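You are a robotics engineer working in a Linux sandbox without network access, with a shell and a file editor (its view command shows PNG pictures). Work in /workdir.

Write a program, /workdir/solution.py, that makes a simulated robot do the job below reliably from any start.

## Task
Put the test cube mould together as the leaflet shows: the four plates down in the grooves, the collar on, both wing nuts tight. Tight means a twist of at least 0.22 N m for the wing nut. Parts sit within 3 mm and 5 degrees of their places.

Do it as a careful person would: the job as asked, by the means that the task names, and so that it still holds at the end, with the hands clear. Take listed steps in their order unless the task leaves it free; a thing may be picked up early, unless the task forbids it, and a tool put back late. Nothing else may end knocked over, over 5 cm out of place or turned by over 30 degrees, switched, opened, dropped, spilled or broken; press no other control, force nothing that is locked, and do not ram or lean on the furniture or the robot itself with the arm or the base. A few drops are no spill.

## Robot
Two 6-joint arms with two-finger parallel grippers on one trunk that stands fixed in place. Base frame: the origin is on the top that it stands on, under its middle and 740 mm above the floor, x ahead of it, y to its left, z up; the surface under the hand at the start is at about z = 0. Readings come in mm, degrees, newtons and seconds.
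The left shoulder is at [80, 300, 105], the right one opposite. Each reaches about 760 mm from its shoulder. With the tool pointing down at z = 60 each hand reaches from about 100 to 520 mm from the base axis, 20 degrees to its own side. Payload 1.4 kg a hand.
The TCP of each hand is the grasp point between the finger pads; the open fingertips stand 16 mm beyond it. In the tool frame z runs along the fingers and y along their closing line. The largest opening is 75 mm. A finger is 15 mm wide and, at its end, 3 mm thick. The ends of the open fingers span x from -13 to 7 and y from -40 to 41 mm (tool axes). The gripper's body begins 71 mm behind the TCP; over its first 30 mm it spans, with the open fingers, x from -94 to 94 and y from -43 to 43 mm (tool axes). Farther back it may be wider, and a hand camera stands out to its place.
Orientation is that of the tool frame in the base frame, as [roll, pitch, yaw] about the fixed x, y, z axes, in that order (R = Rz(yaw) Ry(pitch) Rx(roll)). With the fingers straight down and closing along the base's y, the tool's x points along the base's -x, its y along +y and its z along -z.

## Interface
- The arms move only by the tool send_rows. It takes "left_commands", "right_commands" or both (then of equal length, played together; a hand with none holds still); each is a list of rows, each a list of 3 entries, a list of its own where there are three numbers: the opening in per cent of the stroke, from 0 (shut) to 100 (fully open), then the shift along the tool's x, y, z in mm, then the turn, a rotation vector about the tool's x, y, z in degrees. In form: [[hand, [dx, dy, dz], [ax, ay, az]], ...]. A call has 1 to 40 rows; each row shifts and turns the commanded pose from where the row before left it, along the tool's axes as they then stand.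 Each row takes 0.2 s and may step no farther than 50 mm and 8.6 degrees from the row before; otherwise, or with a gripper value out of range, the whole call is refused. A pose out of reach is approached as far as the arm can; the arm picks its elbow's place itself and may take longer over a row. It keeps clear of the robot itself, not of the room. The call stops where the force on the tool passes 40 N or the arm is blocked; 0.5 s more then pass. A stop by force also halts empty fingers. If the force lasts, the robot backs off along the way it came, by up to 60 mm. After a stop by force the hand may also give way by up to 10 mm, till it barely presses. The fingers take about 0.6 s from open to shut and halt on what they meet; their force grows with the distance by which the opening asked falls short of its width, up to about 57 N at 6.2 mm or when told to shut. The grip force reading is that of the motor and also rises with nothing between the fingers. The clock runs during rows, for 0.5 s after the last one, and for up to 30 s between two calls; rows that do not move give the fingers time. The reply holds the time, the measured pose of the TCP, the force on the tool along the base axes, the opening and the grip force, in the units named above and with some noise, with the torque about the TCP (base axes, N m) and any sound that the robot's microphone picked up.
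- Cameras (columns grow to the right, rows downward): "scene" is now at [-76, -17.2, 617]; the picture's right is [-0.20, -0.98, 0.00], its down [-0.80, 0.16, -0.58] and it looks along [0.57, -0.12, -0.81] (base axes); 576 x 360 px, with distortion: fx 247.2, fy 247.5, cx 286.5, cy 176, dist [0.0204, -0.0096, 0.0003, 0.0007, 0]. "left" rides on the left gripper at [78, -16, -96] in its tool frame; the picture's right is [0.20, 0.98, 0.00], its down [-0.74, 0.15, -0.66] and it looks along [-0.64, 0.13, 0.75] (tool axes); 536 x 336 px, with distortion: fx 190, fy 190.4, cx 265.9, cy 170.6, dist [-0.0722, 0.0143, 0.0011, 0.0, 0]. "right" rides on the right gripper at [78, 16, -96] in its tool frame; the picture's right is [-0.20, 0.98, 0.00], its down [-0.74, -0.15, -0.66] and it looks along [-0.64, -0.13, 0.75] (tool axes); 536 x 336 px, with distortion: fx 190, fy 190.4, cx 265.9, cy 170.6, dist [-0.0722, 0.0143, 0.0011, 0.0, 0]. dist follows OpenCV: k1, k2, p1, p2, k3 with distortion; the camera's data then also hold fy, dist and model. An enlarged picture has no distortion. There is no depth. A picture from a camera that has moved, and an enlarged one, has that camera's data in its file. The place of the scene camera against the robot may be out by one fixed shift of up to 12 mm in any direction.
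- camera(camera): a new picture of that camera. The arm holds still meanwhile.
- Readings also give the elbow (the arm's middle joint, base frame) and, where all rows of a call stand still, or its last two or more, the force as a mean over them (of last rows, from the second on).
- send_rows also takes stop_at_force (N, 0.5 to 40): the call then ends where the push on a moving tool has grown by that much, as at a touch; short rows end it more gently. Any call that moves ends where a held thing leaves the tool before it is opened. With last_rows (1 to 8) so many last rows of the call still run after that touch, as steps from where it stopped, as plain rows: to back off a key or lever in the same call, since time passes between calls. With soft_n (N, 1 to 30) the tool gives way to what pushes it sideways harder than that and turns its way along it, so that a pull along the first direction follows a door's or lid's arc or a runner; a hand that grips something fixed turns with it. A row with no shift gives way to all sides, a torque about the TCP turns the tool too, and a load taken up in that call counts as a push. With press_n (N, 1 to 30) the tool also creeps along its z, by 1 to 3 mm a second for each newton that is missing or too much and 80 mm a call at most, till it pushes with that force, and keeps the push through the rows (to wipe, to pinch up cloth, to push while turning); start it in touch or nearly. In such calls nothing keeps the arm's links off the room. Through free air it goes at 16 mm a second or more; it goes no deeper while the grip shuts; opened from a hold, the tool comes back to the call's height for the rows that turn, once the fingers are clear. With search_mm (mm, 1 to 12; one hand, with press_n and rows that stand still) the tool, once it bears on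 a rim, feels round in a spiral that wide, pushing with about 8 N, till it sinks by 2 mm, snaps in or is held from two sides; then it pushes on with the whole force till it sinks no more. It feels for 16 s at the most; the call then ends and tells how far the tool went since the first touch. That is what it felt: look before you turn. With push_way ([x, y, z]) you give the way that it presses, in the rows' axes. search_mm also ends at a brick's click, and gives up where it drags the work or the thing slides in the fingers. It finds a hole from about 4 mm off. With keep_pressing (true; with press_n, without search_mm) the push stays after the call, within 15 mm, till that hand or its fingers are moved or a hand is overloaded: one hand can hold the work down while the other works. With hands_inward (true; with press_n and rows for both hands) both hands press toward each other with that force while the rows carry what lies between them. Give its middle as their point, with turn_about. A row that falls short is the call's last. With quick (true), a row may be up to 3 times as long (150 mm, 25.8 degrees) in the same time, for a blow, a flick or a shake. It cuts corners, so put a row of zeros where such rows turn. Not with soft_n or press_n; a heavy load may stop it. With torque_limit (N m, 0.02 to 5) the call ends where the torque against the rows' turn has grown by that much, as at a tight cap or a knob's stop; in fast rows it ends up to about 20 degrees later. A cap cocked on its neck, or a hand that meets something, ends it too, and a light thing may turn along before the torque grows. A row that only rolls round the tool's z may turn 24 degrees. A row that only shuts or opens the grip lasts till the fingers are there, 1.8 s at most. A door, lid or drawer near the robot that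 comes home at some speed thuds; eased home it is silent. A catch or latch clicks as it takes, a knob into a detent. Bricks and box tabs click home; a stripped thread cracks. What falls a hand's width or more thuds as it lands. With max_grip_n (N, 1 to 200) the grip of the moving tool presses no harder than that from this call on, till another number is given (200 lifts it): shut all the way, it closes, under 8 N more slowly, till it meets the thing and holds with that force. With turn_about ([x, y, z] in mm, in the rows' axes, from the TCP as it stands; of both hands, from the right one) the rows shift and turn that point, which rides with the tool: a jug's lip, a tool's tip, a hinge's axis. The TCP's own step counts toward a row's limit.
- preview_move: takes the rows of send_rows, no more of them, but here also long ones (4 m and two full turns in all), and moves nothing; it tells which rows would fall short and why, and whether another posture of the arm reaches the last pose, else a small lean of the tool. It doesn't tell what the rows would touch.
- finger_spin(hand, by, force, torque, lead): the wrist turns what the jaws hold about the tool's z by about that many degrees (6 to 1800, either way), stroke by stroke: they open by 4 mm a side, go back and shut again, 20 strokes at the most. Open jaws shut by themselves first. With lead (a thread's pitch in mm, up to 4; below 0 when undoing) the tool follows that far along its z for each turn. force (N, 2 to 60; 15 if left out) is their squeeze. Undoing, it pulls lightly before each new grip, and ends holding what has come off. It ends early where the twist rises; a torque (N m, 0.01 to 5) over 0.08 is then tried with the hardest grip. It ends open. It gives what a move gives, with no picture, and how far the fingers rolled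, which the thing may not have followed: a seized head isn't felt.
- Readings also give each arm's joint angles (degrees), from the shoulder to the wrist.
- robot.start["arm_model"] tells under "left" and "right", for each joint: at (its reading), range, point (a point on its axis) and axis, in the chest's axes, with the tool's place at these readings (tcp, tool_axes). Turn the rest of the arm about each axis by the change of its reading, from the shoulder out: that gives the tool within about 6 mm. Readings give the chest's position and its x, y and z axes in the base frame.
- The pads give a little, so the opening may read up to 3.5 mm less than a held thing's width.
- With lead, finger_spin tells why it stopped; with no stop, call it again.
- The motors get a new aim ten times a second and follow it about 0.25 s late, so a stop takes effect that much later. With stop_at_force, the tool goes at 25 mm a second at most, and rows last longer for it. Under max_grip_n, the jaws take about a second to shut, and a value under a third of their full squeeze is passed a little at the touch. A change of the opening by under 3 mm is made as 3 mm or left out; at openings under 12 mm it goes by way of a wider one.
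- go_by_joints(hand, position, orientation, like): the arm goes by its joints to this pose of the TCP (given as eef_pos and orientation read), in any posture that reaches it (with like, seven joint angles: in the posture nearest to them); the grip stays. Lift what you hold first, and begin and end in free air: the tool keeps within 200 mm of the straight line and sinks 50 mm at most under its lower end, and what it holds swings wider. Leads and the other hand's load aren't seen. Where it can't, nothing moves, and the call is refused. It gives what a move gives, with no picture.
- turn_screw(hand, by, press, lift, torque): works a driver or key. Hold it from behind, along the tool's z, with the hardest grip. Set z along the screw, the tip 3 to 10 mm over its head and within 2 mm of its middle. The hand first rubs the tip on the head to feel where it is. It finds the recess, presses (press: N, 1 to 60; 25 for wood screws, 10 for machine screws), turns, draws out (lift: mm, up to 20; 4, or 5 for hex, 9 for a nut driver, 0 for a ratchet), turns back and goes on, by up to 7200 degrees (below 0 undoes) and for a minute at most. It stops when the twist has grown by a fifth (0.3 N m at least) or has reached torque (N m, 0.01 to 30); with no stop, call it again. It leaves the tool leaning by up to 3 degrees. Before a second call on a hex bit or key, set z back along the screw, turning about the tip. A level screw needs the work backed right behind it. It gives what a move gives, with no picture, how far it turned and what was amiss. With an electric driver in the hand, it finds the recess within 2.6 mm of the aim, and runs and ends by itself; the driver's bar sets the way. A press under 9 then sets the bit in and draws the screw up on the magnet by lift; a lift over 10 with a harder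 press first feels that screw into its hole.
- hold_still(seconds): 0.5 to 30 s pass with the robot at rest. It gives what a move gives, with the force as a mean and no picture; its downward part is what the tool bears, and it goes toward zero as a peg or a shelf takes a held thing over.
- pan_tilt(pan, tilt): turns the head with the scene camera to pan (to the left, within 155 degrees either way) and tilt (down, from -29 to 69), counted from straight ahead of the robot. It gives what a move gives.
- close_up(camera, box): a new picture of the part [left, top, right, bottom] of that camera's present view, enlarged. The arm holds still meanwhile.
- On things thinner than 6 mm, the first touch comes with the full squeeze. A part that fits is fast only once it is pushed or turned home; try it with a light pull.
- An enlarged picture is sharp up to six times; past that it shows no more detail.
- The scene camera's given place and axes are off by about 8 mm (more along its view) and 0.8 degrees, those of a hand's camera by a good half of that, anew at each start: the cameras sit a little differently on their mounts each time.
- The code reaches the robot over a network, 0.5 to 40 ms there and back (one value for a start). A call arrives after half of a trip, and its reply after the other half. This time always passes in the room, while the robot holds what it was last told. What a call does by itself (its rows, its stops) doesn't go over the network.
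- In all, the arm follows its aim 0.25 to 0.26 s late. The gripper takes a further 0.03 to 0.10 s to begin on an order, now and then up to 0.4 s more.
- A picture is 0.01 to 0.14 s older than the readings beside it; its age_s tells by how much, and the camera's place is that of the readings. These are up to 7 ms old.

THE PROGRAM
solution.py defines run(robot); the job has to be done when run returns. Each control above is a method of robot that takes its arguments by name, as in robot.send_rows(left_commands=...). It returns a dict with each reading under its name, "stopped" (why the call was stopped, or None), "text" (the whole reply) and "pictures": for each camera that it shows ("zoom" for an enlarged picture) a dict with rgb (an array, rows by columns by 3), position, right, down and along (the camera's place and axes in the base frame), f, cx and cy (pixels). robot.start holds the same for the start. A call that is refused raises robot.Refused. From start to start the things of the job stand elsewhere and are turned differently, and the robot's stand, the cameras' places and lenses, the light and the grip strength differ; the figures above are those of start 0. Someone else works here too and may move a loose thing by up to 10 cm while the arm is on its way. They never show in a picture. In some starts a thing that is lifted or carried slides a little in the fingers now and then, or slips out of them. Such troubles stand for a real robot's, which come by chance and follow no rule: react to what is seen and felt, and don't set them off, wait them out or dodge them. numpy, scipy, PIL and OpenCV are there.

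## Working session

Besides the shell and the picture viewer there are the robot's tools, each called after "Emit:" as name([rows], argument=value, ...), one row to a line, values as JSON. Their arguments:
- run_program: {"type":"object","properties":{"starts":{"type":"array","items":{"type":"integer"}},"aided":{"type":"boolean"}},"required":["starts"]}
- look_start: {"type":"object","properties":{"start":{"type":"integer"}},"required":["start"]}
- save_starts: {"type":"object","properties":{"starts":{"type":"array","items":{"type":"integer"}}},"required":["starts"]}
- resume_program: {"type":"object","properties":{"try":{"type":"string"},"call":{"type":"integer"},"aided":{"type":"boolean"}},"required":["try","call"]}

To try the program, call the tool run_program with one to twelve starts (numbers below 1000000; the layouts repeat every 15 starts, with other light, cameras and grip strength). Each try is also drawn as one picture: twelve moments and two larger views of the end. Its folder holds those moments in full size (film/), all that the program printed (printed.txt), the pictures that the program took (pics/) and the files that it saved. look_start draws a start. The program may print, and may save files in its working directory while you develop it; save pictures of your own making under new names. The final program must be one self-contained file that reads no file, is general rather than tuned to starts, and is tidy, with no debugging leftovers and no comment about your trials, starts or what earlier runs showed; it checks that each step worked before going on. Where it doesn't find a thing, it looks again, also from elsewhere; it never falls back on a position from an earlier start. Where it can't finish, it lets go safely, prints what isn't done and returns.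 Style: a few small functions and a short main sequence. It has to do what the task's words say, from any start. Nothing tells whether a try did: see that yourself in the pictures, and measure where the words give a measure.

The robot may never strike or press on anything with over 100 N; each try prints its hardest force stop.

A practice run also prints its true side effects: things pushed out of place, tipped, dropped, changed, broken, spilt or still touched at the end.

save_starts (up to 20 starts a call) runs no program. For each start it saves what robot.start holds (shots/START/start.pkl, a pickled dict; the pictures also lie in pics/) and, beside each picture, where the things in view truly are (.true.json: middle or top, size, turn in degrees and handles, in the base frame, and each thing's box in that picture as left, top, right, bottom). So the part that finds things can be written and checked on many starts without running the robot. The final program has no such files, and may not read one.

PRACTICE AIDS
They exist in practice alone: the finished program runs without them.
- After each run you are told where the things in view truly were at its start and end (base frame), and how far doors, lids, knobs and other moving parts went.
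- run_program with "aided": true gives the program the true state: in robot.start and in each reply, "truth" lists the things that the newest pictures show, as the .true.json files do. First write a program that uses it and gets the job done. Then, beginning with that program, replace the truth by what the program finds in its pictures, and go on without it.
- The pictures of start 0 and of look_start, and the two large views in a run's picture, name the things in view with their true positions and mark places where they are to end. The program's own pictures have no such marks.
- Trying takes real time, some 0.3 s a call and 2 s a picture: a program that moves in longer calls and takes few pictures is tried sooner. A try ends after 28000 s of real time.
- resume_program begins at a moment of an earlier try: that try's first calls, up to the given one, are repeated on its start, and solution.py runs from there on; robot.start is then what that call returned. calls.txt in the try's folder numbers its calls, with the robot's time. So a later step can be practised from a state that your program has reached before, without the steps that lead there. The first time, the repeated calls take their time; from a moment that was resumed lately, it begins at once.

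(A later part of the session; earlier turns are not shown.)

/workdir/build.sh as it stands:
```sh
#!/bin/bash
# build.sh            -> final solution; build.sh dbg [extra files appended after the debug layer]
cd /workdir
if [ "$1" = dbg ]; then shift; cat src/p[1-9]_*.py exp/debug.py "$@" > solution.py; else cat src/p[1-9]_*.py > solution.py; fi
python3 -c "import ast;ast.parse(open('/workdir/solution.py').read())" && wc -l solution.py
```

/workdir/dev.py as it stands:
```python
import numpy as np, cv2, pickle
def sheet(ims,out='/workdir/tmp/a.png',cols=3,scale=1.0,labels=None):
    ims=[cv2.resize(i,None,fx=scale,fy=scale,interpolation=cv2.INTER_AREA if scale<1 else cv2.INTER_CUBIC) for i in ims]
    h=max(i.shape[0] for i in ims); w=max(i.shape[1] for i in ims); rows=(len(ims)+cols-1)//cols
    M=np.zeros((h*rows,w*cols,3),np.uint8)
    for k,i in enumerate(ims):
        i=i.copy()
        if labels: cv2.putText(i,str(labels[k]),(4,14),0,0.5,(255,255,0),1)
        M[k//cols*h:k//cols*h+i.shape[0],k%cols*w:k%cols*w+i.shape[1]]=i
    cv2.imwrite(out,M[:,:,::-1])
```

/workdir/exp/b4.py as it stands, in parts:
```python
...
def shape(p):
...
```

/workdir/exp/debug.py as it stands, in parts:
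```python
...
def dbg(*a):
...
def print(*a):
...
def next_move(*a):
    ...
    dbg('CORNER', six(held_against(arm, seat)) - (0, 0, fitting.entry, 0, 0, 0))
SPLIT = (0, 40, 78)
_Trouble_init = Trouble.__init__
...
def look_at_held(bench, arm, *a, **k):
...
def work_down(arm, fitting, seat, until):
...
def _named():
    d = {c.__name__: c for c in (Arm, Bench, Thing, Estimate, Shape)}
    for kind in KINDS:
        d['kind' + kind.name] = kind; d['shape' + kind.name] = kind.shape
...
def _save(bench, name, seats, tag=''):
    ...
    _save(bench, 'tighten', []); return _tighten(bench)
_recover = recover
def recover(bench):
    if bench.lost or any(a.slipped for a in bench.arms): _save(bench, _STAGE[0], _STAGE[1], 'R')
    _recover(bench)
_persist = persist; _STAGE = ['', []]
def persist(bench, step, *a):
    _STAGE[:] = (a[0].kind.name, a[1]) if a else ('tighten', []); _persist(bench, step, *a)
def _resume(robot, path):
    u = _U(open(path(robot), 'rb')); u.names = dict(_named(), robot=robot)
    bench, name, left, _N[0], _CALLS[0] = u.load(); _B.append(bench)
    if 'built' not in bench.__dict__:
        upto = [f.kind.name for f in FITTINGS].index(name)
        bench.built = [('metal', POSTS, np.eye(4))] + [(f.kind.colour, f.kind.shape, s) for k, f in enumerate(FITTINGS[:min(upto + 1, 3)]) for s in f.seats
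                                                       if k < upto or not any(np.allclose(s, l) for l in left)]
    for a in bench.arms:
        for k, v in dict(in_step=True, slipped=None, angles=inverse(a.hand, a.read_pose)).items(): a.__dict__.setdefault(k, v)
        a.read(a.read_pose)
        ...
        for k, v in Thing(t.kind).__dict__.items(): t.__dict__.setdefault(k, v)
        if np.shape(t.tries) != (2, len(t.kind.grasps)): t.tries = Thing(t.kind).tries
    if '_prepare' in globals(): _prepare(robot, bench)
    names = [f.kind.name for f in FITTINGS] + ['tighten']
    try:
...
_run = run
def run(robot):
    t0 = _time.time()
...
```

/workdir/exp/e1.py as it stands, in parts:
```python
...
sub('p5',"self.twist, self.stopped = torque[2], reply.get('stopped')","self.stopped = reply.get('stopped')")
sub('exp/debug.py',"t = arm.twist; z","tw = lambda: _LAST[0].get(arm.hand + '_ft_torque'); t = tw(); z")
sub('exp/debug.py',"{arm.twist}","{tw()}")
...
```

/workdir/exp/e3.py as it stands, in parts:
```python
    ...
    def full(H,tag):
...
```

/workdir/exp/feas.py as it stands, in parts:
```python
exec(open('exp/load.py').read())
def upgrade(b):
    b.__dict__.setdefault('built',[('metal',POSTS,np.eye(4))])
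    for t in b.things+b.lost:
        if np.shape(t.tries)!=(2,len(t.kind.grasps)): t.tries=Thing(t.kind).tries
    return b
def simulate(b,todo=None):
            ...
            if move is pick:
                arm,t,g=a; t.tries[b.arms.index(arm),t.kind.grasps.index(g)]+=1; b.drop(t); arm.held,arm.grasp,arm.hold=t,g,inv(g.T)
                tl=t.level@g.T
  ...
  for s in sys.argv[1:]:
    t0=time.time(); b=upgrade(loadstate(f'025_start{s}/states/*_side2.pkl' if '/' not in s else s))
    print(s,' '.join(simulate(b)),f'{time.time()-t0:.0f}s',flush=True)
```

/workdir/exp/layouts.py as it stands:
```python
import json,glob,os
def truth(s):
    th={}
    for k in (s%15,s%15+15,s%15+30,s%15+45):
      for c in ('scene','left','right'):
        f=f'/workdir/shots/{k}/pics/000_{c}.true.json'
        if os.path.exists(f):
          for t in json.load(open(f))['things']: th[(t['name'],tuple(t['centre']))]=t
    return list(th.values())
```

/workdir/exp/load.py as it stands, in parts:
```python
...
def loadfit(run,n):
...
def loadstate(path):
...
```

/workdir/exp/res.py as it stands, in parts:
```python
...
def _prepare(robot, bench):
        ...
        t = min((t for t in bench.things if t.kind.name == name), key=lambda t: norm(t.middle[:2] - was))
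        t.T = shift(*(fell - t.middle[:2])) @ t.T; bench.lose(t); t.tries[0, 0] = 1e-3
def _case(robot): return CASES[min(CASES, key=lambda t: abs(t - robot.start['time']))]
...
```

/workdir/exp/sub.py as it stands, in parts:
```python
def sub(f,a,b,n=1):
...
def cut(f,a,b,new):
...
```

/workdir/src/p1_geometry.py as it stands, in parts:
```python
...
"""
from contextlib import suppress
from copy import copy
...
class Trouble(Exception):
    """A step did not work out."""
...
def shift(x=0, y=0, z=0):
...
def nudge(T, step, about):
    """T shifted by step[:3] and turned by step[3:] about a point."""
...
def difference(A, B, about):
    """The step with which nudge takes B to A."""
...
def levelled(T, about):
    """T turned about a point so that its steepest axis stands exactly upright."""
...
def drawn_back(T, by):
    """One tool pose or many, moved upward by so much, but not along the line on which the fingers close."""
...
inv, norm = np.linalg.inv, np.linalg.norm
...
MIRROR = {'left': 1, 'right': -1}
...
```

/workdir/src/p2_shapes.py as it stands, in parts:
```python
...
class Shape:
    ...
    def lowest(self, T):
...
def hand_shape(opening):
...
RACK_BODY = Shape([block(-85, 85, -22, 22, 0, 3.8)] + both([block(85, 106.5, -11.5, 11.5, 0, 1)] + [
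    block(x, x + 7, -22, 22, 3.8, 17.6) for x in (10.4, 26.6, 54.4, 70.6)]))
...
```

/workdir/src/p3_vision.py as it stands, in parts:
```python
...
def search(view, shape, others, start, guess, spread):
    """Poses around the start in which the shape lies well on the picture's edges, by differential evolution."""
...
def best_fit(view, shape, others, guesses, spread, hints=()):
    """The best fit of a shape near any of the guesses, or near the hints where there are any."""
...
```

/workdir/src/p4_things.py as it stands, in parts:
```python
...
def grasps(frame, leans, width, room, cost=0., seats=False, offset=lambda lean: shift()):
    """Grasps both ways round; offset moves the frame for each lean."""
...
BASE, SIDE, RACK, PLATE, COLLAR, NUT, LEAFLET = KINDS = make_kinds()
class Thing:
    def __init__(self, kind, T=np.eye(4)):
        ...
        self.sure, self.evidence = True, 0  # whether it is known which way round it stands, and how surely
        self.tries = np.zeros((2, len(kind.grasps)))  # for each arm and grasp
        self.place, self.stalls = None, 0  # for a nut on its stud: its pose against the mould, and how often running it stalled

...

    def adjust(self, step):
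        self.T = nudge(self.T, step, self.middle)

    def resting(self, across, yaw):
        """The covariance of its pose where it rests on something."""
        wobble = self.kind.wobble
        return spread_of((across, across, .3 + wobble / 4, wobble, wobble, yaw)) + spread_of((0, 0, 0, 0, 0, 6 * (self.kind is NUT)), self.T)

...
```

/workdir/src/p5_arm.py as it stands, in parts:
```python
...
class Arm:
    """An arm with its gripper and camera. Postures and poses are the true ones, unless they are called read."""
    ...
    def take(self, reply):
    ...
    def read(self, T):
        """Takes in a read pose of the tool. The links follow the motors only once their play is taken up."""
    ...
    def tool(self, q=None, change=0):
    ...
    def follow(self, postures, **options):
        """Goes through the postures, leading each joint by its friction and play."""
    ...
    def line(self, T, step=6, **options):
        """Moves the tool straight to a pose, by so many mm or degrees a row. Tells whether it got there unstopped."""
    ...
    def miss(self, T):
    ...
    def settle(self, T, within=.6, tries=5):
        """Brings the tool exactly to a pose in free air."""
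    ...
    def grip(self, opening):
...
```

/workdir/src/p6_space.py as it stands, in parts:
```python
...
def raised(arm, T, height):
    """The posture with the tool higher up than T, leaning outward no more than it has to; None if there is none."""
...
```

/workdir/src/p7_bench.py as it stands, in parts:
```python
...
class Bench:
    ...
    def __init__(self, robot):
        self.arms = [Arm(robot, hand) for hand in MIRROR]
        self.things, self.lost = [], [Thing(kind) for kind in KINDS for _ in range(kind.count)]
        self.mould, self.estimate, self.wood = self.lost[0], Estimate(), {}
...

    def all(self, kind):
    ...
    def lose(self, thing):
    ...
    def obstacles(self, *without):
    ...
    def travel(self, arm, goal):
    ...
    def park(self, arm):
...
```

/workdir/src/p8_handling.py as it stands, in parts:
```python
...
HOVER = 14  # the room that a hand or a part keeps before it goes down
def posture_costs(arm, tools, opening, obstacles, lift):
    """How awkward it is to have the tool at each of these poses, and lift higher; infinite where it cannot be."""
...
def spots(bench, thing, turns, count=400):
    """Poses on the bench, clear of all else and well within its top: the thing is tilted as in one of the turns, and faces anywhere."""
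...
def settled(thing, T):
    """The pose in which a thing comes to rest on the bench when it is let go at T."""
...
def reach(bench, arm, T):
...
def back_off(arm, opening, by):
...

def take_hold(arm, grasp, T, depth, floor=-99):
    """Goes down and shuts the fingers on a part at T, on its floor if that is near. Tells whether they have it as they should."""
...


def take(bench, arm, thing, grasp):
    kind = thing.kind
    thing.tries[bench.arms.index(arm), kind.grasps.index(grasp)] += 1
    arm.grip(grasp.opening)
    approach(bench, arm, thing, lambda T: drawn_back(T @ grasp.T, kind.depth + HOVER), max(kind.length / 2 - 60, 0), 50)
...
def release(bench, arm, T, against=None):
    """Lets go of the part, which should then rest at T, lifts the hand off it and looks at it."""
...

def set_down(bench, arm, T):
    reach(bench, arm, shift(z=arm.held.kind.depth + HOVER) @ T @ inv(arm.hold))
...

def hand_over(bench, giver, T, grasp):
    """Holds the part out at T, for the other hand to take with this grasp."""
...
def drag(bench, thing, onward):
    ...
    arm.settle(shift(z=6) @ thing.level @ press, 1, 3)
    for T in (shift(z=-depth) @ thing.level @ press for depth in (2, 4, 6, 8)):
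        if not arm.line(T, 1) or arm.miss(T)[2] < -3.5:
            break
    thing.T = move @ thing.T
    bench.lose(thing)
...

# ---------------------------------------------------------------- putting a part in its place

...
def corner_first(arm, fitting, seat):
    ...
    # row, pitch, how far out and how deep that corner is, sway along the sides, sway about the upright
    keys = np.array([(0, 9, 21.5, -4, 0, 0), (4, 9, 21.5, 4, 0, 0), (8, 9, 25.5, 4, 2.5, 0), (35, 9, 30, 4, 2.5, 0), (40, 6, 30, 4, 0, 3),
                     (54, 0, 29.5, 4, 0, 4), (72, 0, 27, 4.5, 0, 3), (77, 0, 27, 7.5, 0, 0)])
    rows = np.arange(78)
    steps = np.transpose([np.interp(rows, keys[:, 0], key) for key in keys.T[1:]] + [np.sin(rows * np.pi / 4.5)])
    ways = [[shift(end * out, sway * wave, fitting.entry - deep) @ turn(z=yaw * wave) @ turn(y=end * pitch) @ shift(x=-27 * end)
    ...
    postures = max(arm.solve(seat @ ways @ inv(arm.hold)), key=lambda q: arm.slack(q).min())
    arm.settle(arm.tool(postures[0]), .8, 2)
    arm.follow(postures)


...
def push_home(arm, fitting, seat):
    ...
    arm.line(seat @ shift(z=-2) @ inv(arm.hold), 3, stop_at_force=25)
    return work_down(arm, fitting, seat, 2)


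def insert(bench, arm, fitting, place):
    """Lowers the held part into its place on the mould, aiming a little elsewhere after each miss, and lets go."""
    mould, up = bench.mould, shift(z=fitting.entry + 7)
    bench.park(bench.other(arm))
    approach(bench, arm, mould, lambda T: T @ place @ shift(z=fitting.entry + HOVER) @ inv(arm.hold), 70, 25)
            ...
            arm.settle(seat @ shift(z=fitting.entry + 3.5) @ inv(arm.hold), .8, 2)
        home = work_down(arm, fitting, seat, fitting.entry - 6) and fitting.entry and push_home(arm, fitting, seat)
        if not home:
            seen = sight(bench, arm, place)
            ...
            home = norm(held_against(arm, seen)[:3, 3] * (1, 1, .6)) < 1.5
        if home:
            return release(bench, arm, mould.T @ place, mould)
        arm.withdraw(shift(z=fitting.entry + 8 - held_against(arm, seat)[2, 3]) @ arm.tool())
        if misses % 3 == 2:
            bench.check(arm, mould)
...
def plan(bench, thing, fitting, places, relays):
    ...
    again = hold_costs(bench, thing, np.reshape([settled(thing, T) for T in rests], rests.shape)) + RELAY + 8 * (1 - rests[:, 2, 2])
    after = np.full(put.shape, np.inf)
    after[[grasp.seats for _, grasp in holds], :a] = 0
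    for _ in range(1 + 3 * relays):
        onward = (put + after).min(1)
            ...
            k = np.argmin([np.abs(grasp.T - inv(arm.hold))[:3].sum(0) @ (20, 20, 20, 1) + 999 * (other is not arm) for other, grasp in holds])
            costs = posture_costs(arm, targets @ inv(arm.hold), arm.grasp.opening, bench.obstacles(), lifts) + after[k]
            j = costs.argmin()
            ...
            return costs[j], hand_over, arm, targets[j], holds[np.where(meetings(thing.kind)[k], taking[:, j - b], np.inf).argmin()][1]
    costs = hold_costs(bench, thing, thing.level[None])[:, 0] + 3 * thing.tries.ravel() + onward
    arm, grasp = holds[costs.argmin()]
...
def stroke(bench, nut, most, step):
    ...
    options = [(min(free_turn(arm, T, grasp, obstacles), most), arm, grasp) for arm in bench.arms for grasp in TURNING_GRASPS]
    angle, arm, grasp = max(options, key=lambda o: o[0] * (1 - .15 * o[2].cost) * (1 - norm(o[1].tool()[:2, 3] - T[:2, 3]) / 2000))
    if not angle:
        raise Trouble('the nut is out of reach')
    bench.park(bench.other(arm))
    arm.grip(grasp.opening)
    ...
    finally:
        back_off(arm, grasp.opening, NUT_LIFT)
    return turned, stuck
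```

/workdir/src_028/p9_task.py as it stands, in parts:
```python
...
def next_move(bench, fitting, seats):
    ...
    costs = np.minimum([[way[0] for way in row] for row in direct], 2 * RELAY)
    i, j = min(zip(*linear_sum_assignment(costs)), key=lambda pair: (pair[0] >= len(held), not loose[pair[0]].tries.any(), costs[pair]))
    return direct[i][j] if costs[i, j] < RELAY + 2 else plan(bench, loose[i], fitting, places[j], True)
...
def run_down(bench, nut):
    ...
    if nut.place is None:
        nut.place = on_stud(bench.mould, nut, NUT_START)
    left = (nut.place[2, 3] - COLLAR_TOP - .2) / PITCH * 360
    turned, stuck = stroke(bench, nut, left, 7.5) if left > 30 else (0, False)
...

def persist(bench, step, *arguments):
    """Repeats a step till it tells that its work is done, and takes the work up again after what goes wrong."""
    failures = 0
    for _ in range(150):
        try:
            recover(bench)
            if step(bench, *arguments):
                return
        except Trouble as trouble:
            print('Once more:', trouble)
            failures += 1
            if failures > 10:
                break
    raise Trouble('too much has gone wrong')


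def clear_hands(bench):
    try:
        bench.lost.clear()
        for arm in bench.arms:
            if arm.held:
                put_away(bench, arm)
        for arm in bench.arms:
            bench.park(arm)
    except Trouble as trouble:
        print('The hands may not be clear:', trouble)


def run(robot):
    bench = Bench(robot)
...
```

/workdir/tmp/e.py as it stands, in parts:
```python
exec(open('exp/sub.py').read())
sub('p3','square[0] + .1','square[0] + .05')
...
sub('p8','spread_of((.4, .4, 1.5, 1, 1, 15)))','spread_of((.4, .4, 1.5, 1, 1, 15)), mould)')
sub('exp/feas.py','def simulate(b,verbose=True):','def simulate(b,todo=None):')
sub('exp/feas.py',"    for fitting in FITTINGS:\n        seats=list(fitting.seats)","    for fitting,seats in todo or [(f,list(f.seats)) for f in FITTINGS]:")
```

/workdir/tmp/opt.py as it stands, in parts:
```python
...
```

```bash
cd /workdir && cp -r src tmp/src_before_ctx11 && python3 - <<'EOF'
exec(open('exp/sub.py').read())
sub('p1','from contextlib import suppress','from collections import Counter\nfrom contextlib import suppress')
# E: weariness
sub('p4',"        self.tries = np.zeros((2, len(kind.grasps)))  # for each arm and grasp\n","        self.tries = Counter()  # how often each arm has set about it with each grasp\n")
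sub('p4',"    def adjust(self, step):\n        self.T = nudge(self.T, step, self.middle)\n",
'''    def adjust(self, step):
        self.T = nudge(self.T, step, self.middle)

    def weariness(self, arm, grasp):
        """What speaks against trying the same on it once more."""
        return self.tries[arm, grasp]**2 + sum(n for (tried, _), n in self.tries.items() if tried is arm)**2 / 3
''')
sub('p8',"    thing.tries[bench.arms.index(arm), kind.grasps.index(grasp)] += 1\n","    thing.tries[arm, grasp] += 1\n")
sub('p8',"""    after = np.full(put.shape, np.inf)
    after[[grasp.seats for _, grasp in holds], :a] = 0
""","""    weariness, after = np.array([thing.weariness(*hold) for hold in holds]), np.full(put.shape, np.inf)
    after[:, :a] = np.where([grasp.seats for _, grasp in holds], weariness, np.inf)[:, None]
""")
sub('p8',"[:, 0] + 3 * thing.tries.ravel() + onward","[:, 0] + weariness + onward")
sub('p9',"not loose[pair[0]].tries.any()","not loose[pair[0]].tries")
sub('p8',"""    angle, arm, grasp = max(options, key=lambda o: o[0] * (1 - .15 * o[2].cost) * (1 - norm(o[1].tool()[:2, 3] - T[:2, 3]) / 2000))
    if not angle:
        raise Trouble('the nut is out of reach')
""","""    merits = [angle * (1 - .15 * grasp.cost) * (1 - norm(arm.tool()[:2, 3] - T[:2, 3]) / 2000) / (1 + nut.weariness(arm, grasp) / 3)
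              for angle, arm, grasp in options]
    angle, arm, grasp = options[np.argmax(merits)]
    if not angle:
        raise Trouble('the nut is out of reach')
    nut.tries[arm, grasp] += 1
""")
sub('p8',"""        back_off(arm, grasp.opening, NUT_LIFT)
    return turned, stuck""","""        back_off(arm, grasp.opening, NUT_LIFT)
    nut.tries[arm, grasp] -= 1
    return turned, stuck""")
sub('p9',"""        nut.place = on_stud(bench.mould, nut, NUT_START)
""","""        nut.place, nut.tries = on_stud(bench.mould, nut, NUT_START), Counter()
""")
# A, B
cut('p8','def take_hold(','def take(bench','''def touch_down(arm, T, firmness=7):
    """Lowers the tool by small steps from a little over a pose, till it bears on something with so many N. Gives its last aim."""
    unloaded = arm.force[2]
    for aim in (shift(z=height) @ T for height in np.arange(2.5, -9, -1.5)):
        free, lag = arm.line(aim), -arm.miss(aim)[2]
        if not free or lag > 5 or lag > .7 and arm.force[2] - unloaded > firmness:
            break
    return aim


def take_hold(arm, grasp, T, depth, floor=-99):
    """Goes down and shuts the fingers on a part at T, on its floor if that is near. Tells whether they have it as they should."""
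    goal = T @ grasp.T
    spare = hand_shape(grasp.opening).lowest(goal) - floor
    short = shift(z=max(6 - spare, 0)) @ goal
    arm.settle(drawn_back(goal, depth + 4), 1.2, 3)
    unloaded = arm.force[2]
    caught = arm.line(short, stop_at_force=22) and norm(arm.miss(short)[:3]) < 7
    if caught:
        if arm.force[2] - unloaded < 7:
            arm.settle(short, 1, 2)
            if spare < 6:
                touch_down(arm, shift(z=-spare) @ goal)
        arm.grip(0)
        caught = not arm.stopped and -5 < arm.width - grasp.width < 1.5
    if not caught:
        back_off(arm, grasp.opening, depth + HOVER)
    return caught


''')
# C
cut('p8','def set_down(','def hand_over(','''def carrying(arm, T):
    """The tool's poses that bring the held part to one pose or many, or a little over them if the fingers would meet the bench."""
    tools = T @ inv(arm.hold)
    tools[..., 2, 3] += np.clip(-hand_shape(arm.grasp.opening).lowest(tools), 0, 8)
    return tools


def set_down(bench, arm, T):
    reach(bench, arm, shift(z=arm.held.kind.depth + HOVER) @ carrying(arm, T))
    look_at_held(bench, arm)
    arm.settle(shift(z=6) @ carrying(arm, T), 1, 3)
    touch_down(arm, carrying(arm, T), 5)
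    release(bench, arm, settled(arm.held, T))


def put_away(bench, arm):
    """Sets the held part down at the nearest handy spot, in any way in which it will rest."""
    thing = arm.held
    rests = spots(bench, thing, np.r_[thing.kind.rests, [levelled(thing.T, thing.middle)]], 1500)
    costs = posture_costs(arm, carrying(arm, rests), arm.grasp.opening, bench.obstacles(), thing.kind.depth + HOVER)
    if np.isinf(costs).all():
        raise Trouble(f'no place found to set the {thing.kind.name} down')
    set_down(bench, arm, rests[(costs + norm(rests[:, :2, 3] - arm.tool()[:2, 3], axis=1) / 100).argmin()])


''')
sub('p8',"costs = posture_costs(arm, targets @ inv(arm.hold), arm.grasp.opening","costs = posture_costs(arm, carrying(arm, targets), arm.grasp.opening")
sub('p8',"""    for T in (shift(z=-depth) @ thing.level @ press for depth in (2, 4, 6, 8)):
        if not arm.line(T, 1) or arm.miss(T)[2] < -3.5:
            break
""","""    T = touch_down(arm, thing.level @ press, 14)
""")
# D
cut('p8','def recover(bench)','# ---------------------------------------------------------------- putting a part','''def recover(bench):
    """After a move that went wrong: opens a hand that has lost its part, and lifts the empty hands clear."""
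    for arm in bench.arms:
        with suppress(Trouble):
            if arm.slipped:
                thing, arm.slipped = arm.slipped, None
                thing.T = arm.tool() @ arm.hold
                bench.lose(thing)
                arm.grip(arm.grasp.opening)
            higher = raised(arm, arm.tool(), 70)
            if higher is not None and not arm.held and arm.tool()[2, 3] < 160:
                bench.travel(arm, higher)


''')
cut('p9','def persist(','def clear_hands','''def persist(bench, step, *arguments):
    """Repeats a step till it tells that its work is done, and takes the work up again after what goes wrong."""
    failures = 0
    for _ in range(200):
        try:
            for thing in sorted(bench.lost, key=lambda thing: thing is not bench.mould):
                hunt(bench, thing)
            if step(bench, *arguments):
                return
        except (Trouble, bench.robot.Refused) as trouble:
            print('Once more:', trouble)
            recover(bench)
            failures += 1
            if failures > 15:
                break
    raise Trouble('too much has gone wrong')


''')
cut('p9','def clear_hands','def run(robot)','''def clear_hands(bench):
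    """Sets down what is still held, and takes both arms up and away."""
    for arm in bench.arms * 3:
        try:
            if arm.held:
                put_away(bench, arm)
            bench.park(arm)
        except (Trouble, bench.robot.Refused) as trouble:
            print(f'The {arm.hand} hand is not clear yet:', trouble)
            recover(bench)


''')
sub('p7',"        self.arms = [Arm(robot, hand) for hand in MIRROR]\n","        self.robot, self.arms = robot, [Arm(robot, hand) for hand in MIRROR]\n")
# F
sub('p8',"""    mould, up = bench.mould, shift(z=fitting.entry + 7)
""","""    mould, up, entered = bench.mould, shift(z=fitting.entry + 7), 0
    arm.held.tries[arm, arm.grasp] += 1
""")
sub('p8',"""        home = work_down(arm, fitting, seat, fitting.entry - 6) and fitting.entry and push_home(arm, fitting, seat)
""","""        inside = work_down(arm, fitting, seat, fitting.entry - 6) and fitting.entry > 0
        entered += inside
        home = inside and (push_home(arm, fitting, seat) or entered > 1)
""")
sub('p8',"    return work_down(arm, fitting, seat, 2)\n","    work_down(arm, fitting, seat, 2)\n    return held_against(arm, seat)[2, 3] < 4\n")
sub('p8',"""        if home:
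            return release(bench, arm, mould.T @ place, mould)
""","""        if home:
            arm.held.sure = fitting.kind is not PLATE or entered < 2
            return release(bench, arm, mould.T @ place, mould)
""")
# G
sub('p8',"""    keys = np.array([(0, 9, 21.5, -4, 0, 0), (4, 9, 21.5, 4, 0, 0), (8, 9, 25.5, 4, 2.5, 0), (35, 9, 30, 4, 2.5, 0), (40, 6, 30, 4, 0, 3),
                     (54, 0, 29.5, 4, 0, 4), (72, 0, 27, 4.5, 0, 3), (77, 0, 27, 7.5, 0, 0)])
    rows = np.arange(78)
""","""    keys = np.array([(0, 11, 21, -4, 0, 0), (1, 11, 21, 5.5, 0, 0), (6, 11, 25, 5.5, 2.5, 0), (35, 11, 29.5, 5.5, 2.5, 0), (41, 7, 30, 4.5, 0, 3),
                     (56, 0, 29.5, 4, 0, 4), (74, 0, 27, 4.5, 0, 3), (79, 0, 27, 7.5, 0, 0)])
    rows = np.arange(80)
""")
sub('p8',"""    arm.settle(arm.tool(postures[0]), .8, 2)
    arm.follow(postures)
""","""    for q in postures[:2]:
        arm.settle(arm.tool(q), 1, 2)
    arm.follow(postures[2:])
""")
# debug layer
sub('exp/debug.py',"SPLIT = (0, 40, 78)","SPLIT = (0, 38, 78)")
sub('exp/debug.py',"for c in (Arm, Bench, Thing, Estimate, Shape)}","for c in (Arm, Bench, Thing, Estimate, Shape)}\n    d.update({f'turning{i}': g for i, g in enumerate(TURNING_GRASPS)})")
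sub('exp/load.py',"for c in (Arm, Bench, Thing, Estimate, Shape)}","for c in (Arm, Bench, Thing, Estimate, Shape)}\n    d.update({f'turning{i}': g for i, g in enumerate(TURNING_GRASPS)})")
sub('exp/debug.py',"""_recover = recover
def recover(bench):
    if bench.lost or any(a.slipped for a in bench.arms): _save(bench, _STAGE[0], _STAGE[1], 'R')
    _recover(bench)
""","""_hunt = hunt
def hunt(bench, thing):
    _save(bench, _STAGE[0], _STAGE[1], 'R'); _hunt(bench, thing)
_touch_down = touch_down
def touch_down(arm, T, *a):
    r = _touch_down(arm, T, *a); dbg('TOUCH aim', r[2, 3] - T[2, 3], 'at', round(arm.tool()[2, 3] - T[2, 3], 1)); return r
""")
sub('exp/debug.py',"        if np.shape(t.tries) != (2, len(t.kind.grasps)): t.tries = Thing(t.kind).tries\n","        if not isinstance(t.tries, Counter): t.tries = Counter()\n    bench.robot = robot\n")
sub('exp/load.py',"""    for t in b.things+b.lost:
        for k, v in Thing(t.kind).__dict__.items(): t.__dict__.setdefault(k, v)
""","""    for t in b.things+b.lost+[a.held for a in b.arms if a.held]:
        for k, v in Thing(t.kind).__dict__.items(): t.__dict__.setdefault(k, v)
        if not isinstance(t.tries,Counter): t.tries=Counter()
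""")
sub('exp/feas.py',"""    for t in b.things+b.lost:
        if np.shape(t.tries)!=(2,len(t.kind.grasps)): t.tries=Thing(t.kind).tries
""","""    for t in b.all(RACK): t.shape=RACK_BODY
""")
sub('exp/feas.py',"t.tries[b.arms.index(arm),t.kind.grasps.index(g)]+=1","t.tries[arm,g]+=1")
sub('exp/res.py',"t.tries[0, 0] = 1e-3","t.tries[None, None] = 0")
EOF
ls runs | grep -E "^025|^028" | tr '\n' ' '; grep -n "def lowest" -A4 src/p2_shapes.py; grep -n "def hand_shape" -B1 -A6 src/p2_shapes.py
```

```text
025_start0 025_start1 025_start11 025_start13 025_start14 025_start2 025_start3 025_start5 025_start6 025_start7 025_start8 025_start9 028_start30 028_start31 028_start32 028_start33 028_start34 028_start36 028_start37 028_start38 028_start39 028_start40 028_start42 028_start44 74:    def lowest(self, T):
75-        return apply(T, self.corners)[..., 2].min(-1)
76-
77-    def heights(self, points):
78-        return np.float32(points) @ self.planes[:, :3].T + self.planes[:, 3]
143-@lru_cache(None)
144:def hand_shape(opening):
145-    return Shape(finger_solids(opening) + [block(-94, 6, -50, 50, -100, -62)], spacing=99)
146-
147-
148-PLATE_SHAPE = Shape([block(-27.4, 27.4, -2.9, 2.9, 5, 49.9),
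149-                     prism(rectangle(-26.8, 26.8, -2.3, 2.3), .1, 5, rectangle(-27.4, 27.4, -2.9, 2.9))], spacing=1)
150-POSTS = Shape(base_shape().solids[1:], spacing=99)
```

```bash
cd /workdir && (python3 - 5 11 13 '028_start30/states/*_side2.pkl' '028_start31/states/*_side2.pkl' '028_start32/states/*_side2.pkl' '028_start33/states/*_side2.pkl' < exp/feas.py > tmp/f1.txt 2>&1 &
python3 - '028_start34/states/*_side2.pkl' '028_start36/states/*_side2.pkl' '028_start37/states/*_side2.pkl' '028_start38/states/*_side2.pkl' '028_start39/states/*_side2.pkl' '028_start40/states/*_side2.pkl' '028_start42/states/*_side2.pkl' '028_start44/states/*_side2.pkl' < exp/feas.py > tmp/f2.txt 2>&1; wait); cat tmp/f1.txt tmp/f2.txt | sed 's#/states/\*_side2.pkl##'
```

```text
5 side:lg6/0°[0] in[1] side:lg3/26°[1] in[1] plate:lg6/0°[0] in[1] plate:lg0/0°[0] in[1] plate:lg7/13°[1] in[2] plate:lg7/13°[1] in[2] collar:lg6/0°[1] in[2] nut:lg26/24°[2] in[1] DRAG nut [-8. 58.] n=133 [3] nut:lg27/37°[2] in[1] 18s
11 side:lg0/0°[0] in[1] side:lg6/0°[1] in[1] plate:lg7/13°[0] in[1] plate:rg7/13°[0] in[1] plate:rg11/39°[1] in[1] plate:rg7/13°[4] in[2] collar:rg3/26°[2] in[3] nut:lg27/38°[2] in[1] nut:lg14/38°[2] in[1] 15s
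13 side:lg0/0°[0] in[1] side:lg6/0°[0] in[1] plate:rg7/13°[1] in[2] plate:rg6/0°[2] in[1] plate:rg6/0°[3] in[1] plate:rg8/13°[8] in[7] collar:rg6/0°[1] in[2] nut:lg14/40°[2] in[1] nut:lg14/37°[2] in[1] 16s
028_start30 side:lg6/0°[0] DOWN0 side:lg0/0°[1] in[2] side:lg6/0°[0] in[1] plate:rg3/26°[2] in[2] plate:rg1/13°[3] in[1] plate:rg1/13°[4] in[2] plate:rg0/0°[6] in[7] collar:rg1/13°[1] in[2] nut:lg15/25°[2] in[1] DRAG nut [ 18. -35.] n=230 [2] nut:lg14/39°[2] in[1] 22s
028_start31 side:lg0/0°[0] in[1] side:lg6/0°[0] in[1] plate:lg6/0°[0] in[1] plate:lg0/0°[0] in[1] plate:lg7/13°[1] in[2] plate:lg9/26°[2] in[2] collar:lg0/0°[1] in[2] nut:lg23/13°[21] DOWN90 nut:rg27/38°[2] in[1] nut:lg24/1°[21] DOWN90 nut:lg14/38°[2] in[2] 26s
028_start32 side:lg0/0°[0] in[1] side:lg6/0°[0] in[1] plate:rg0/0°[0] in[1] plate:rg1/13°[1] in[2] plate:rg1/13°[1] in[2] plate:rg0/0°[2] in[1] collar:rg6/0°[1] in[2] nut:lg14/38°[2] in[1] nut:lg26/23°[2] in[1] 17s
028_start33 side:lg6/0°[0] in[1] side:lg0/0°[0] in[1] plate:rg6/0°[0] in[1] plate:lg7/13°[1] in[1] plate:rg7/13°[1] in[2] plate:lg11/39°[1] in[1] collar:lg0/0°[1] in[2] nut:lg27/37°[2] in[1] nut:lg25/12°[3] in[1] 16s
028_start34 side:lg6/0°[0] in[1] side:lg0/0°[0] in[1] plate:rg6/0°[0] in[1] plate:rg6/0°[1] in[1] plate:rg8/13°[3] in[3] plate:rg8/13°[4] in[4] collar:rg0/0°[1] in[2] nut:rg14/38°[2] in[1] nut:lg26/27°[3] in[1] 15s
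028_start36 side:rg6/0°[0] in[1] side:rg7/13°[0] in[1] plate:rg0/0°[0] in[2] plate:rg1/13°[0] in[1] plate:rg3/26°[1] in[2] plate:rg5/39°[1] in[1] DRAG collar [-120.   37.] n=16 [4] collar:rg2/13°[2] in[2] nut:lg14/38°[2] in[1] nut:rg14/39°[2] in[1] 17s
028_start37 side:rg6/0°[0] in[1] side:lg7/13°[0] in[1] plate:rg7/13°[0] in[1] plate:rg6/0°[5] in[3] plate:rg6/0°[7] in[5] plate:rg10/26°[10] DOWN0 plate:rg1/13°[2] in[3] collar:rg0/0°[1] in[2] nut:lg14/38°[2] in[1] nut:lg27/38°[2] in[1] 23s
028_start38 side:lg0/0°[0] in[1] side:lg6/0°[0] in[1] plate:lg6/0°[0] in[1] plate:lg0/0°[0] in[1] plate:lg1/13°[1] in[2] plate:lg5/39°[1] in[1] collar:lg0/0°[1] in[2] nut:rg14/38°[2] in[1] DRAG nut [42. 46.] n=148 [3] nut:lg14/38°[2] in[1] 18s
028_start39 side:rg1/13°[1] in[1] side:lg7/13°[6] in[7] plate:rg0/0°[0] in[1] plate:rg0/0°[1] in[1] plate:rg1/13°[1] in[2] plate:rg2/13°[3] in[3] collar:rg0/0°[1] in[2] nut:lg15/25°[3] in[1] nut:rg17/2°[21] DOWN90 nut:lg27/38°[2] in[1] 20s
028_start40 side:lg7/13°[0] in[1] side:lg2/13°[1] in[2] plate:lg0/0°[0] in[1] plate:lg0/0°[0] in[1] plate:lg1/13°[1] in[2] plate:rg5/39°[1] in[1] collar:rg6/0°[9] DOWN0 collar:lg6/0°[1] in[2] nut:lg14/38°[2] in[1] nut:lg14/40°[10] DOWN16 nut:lg10/0°[1] in[2] 27s
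028_start42 side:lg7/13°[0] in[1] side:rg1/13°[0] in[1] plate:rg6/0°[0] in[1] plate:rg6/0°[0] in[1] plate:rg8/13°[3] in[3] plate:rg8/13°[6] in[4] collar:rg6/0°[1] in[2] nut:lg27/38°[2] in[1] nut:rg14/38°[2] in[1] 15s
028_start44 side:lg6/0°[0] in[1] side:lg6/0°[0] in[1] plate:rg6/0°[0] in[1] plate:rg6/0°[0] in[1] plate:rg7/13°[1] in[2] plate:rg8/13°[2] in[3] collar:rg0/0°[1] in[2] nut:lg14/36°[2] in[1] nut:rg22/26°[22] DOWN90 nut:lg27/38°[2] in[1] 24s
```

```bash
cd /workdir && cat > exp/t1.py <<'EOF'
exec(open('exp/load.py').read())
import re
b=loadstate('028_start44/states/0475_*')
r=next_move(b,FITTINGS[3],[FITTINGS[3].seats[0]]); print(r[0],r[1].__name__)
r=next_move(b,FITTINGS[3],[FITTINGS[3].seats[1]]); print(r[0],r[1].__name__)
for run in sorted(glob.glob('runs/028_start*')):
    for l in open(run+'/dbg.txt'):
        m=re.search(r'fit#(\d+) rack sc=([\d.]+)',l)
        if m:
            d=loadfit(run[5:],int(m[1])); t0=time.time()
            f=best_fit(d['views'][0],RACK.shape,d['others'],d['guesses'],d['spread'],*d['a'],**d['k'])
            print(run[5:],m[1],m[2],f'{f.score:.2f} su {f.surprise:.0f}',difference(f.T,d['T'],d['T'][:3,3]),f'{time.time()-t0:.1f}s')
EOF
python3 - < exp/t1.py
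```

```text
17.733333333333334 set_down
17.733333333333334 set_down
028_start30 18 0.76 0.78 su 4 [ 0.06  0.59 -0.6   0.23 -0.01  0.02] 0.7s
028_start31 5 0.79 0.75 su 17 [-0.9  -2.64 -2.29 -0.42 -0.01  0.23] 0.9s
028_start32 22 0.79 0.81 su 2 [  -0.09   -0.05    0.08   -0.64   -0.74 -179.93] 0.6s
028_start33 14 0.74 0.77 su 4 [-0.13 -0.09  0.11 -0.13  0.08  0.07] 0.6s
028_start34 14 0.86 0.83 su 3 [-0.   -0.46 -0.39 -0.09  0.03  0.03] 0.6s
028_start36 14 0.71 0.77 su 4 [  -0.77   -0.01    1.04    0.18   -1.64 -179.86] 0.7s
028_start37 14 0.88 0.85 su 4 [   0.01   -0.65   -0.61   -0.48   -0.74 -179.97] 0.6s
028_start38 18 0.71 0.74 su 16 [ 0.94  1.69 -1.17  0.04 -0.01 -0.11] 0.8s
028_start39 16 0.69 0.75 su 5 [ 0.09  0.    0.55  0.2  -0.08  0.07] 0.6s
028_start40 13 0.68 0.75 su 3 [-0.52  0.14  0.24  0.27  0.1  -0.21] 0.6s
028_start42 17 0.71 0.73 su 7 [-0.13 -0.24  0.69 -0.02  0.21  0.1 ] 0.6s
028_start44 17 0.67 0.73 su 9 [  -0.09   -0.11    0.47   -1.14    0.97 -179.95] 0.7s
```

```bash
cd /workdir && ./build.sh dbg tmp/opt.py && rm -rf src_031 && cp -r src src_031
```

```text
2360 solution.py
```

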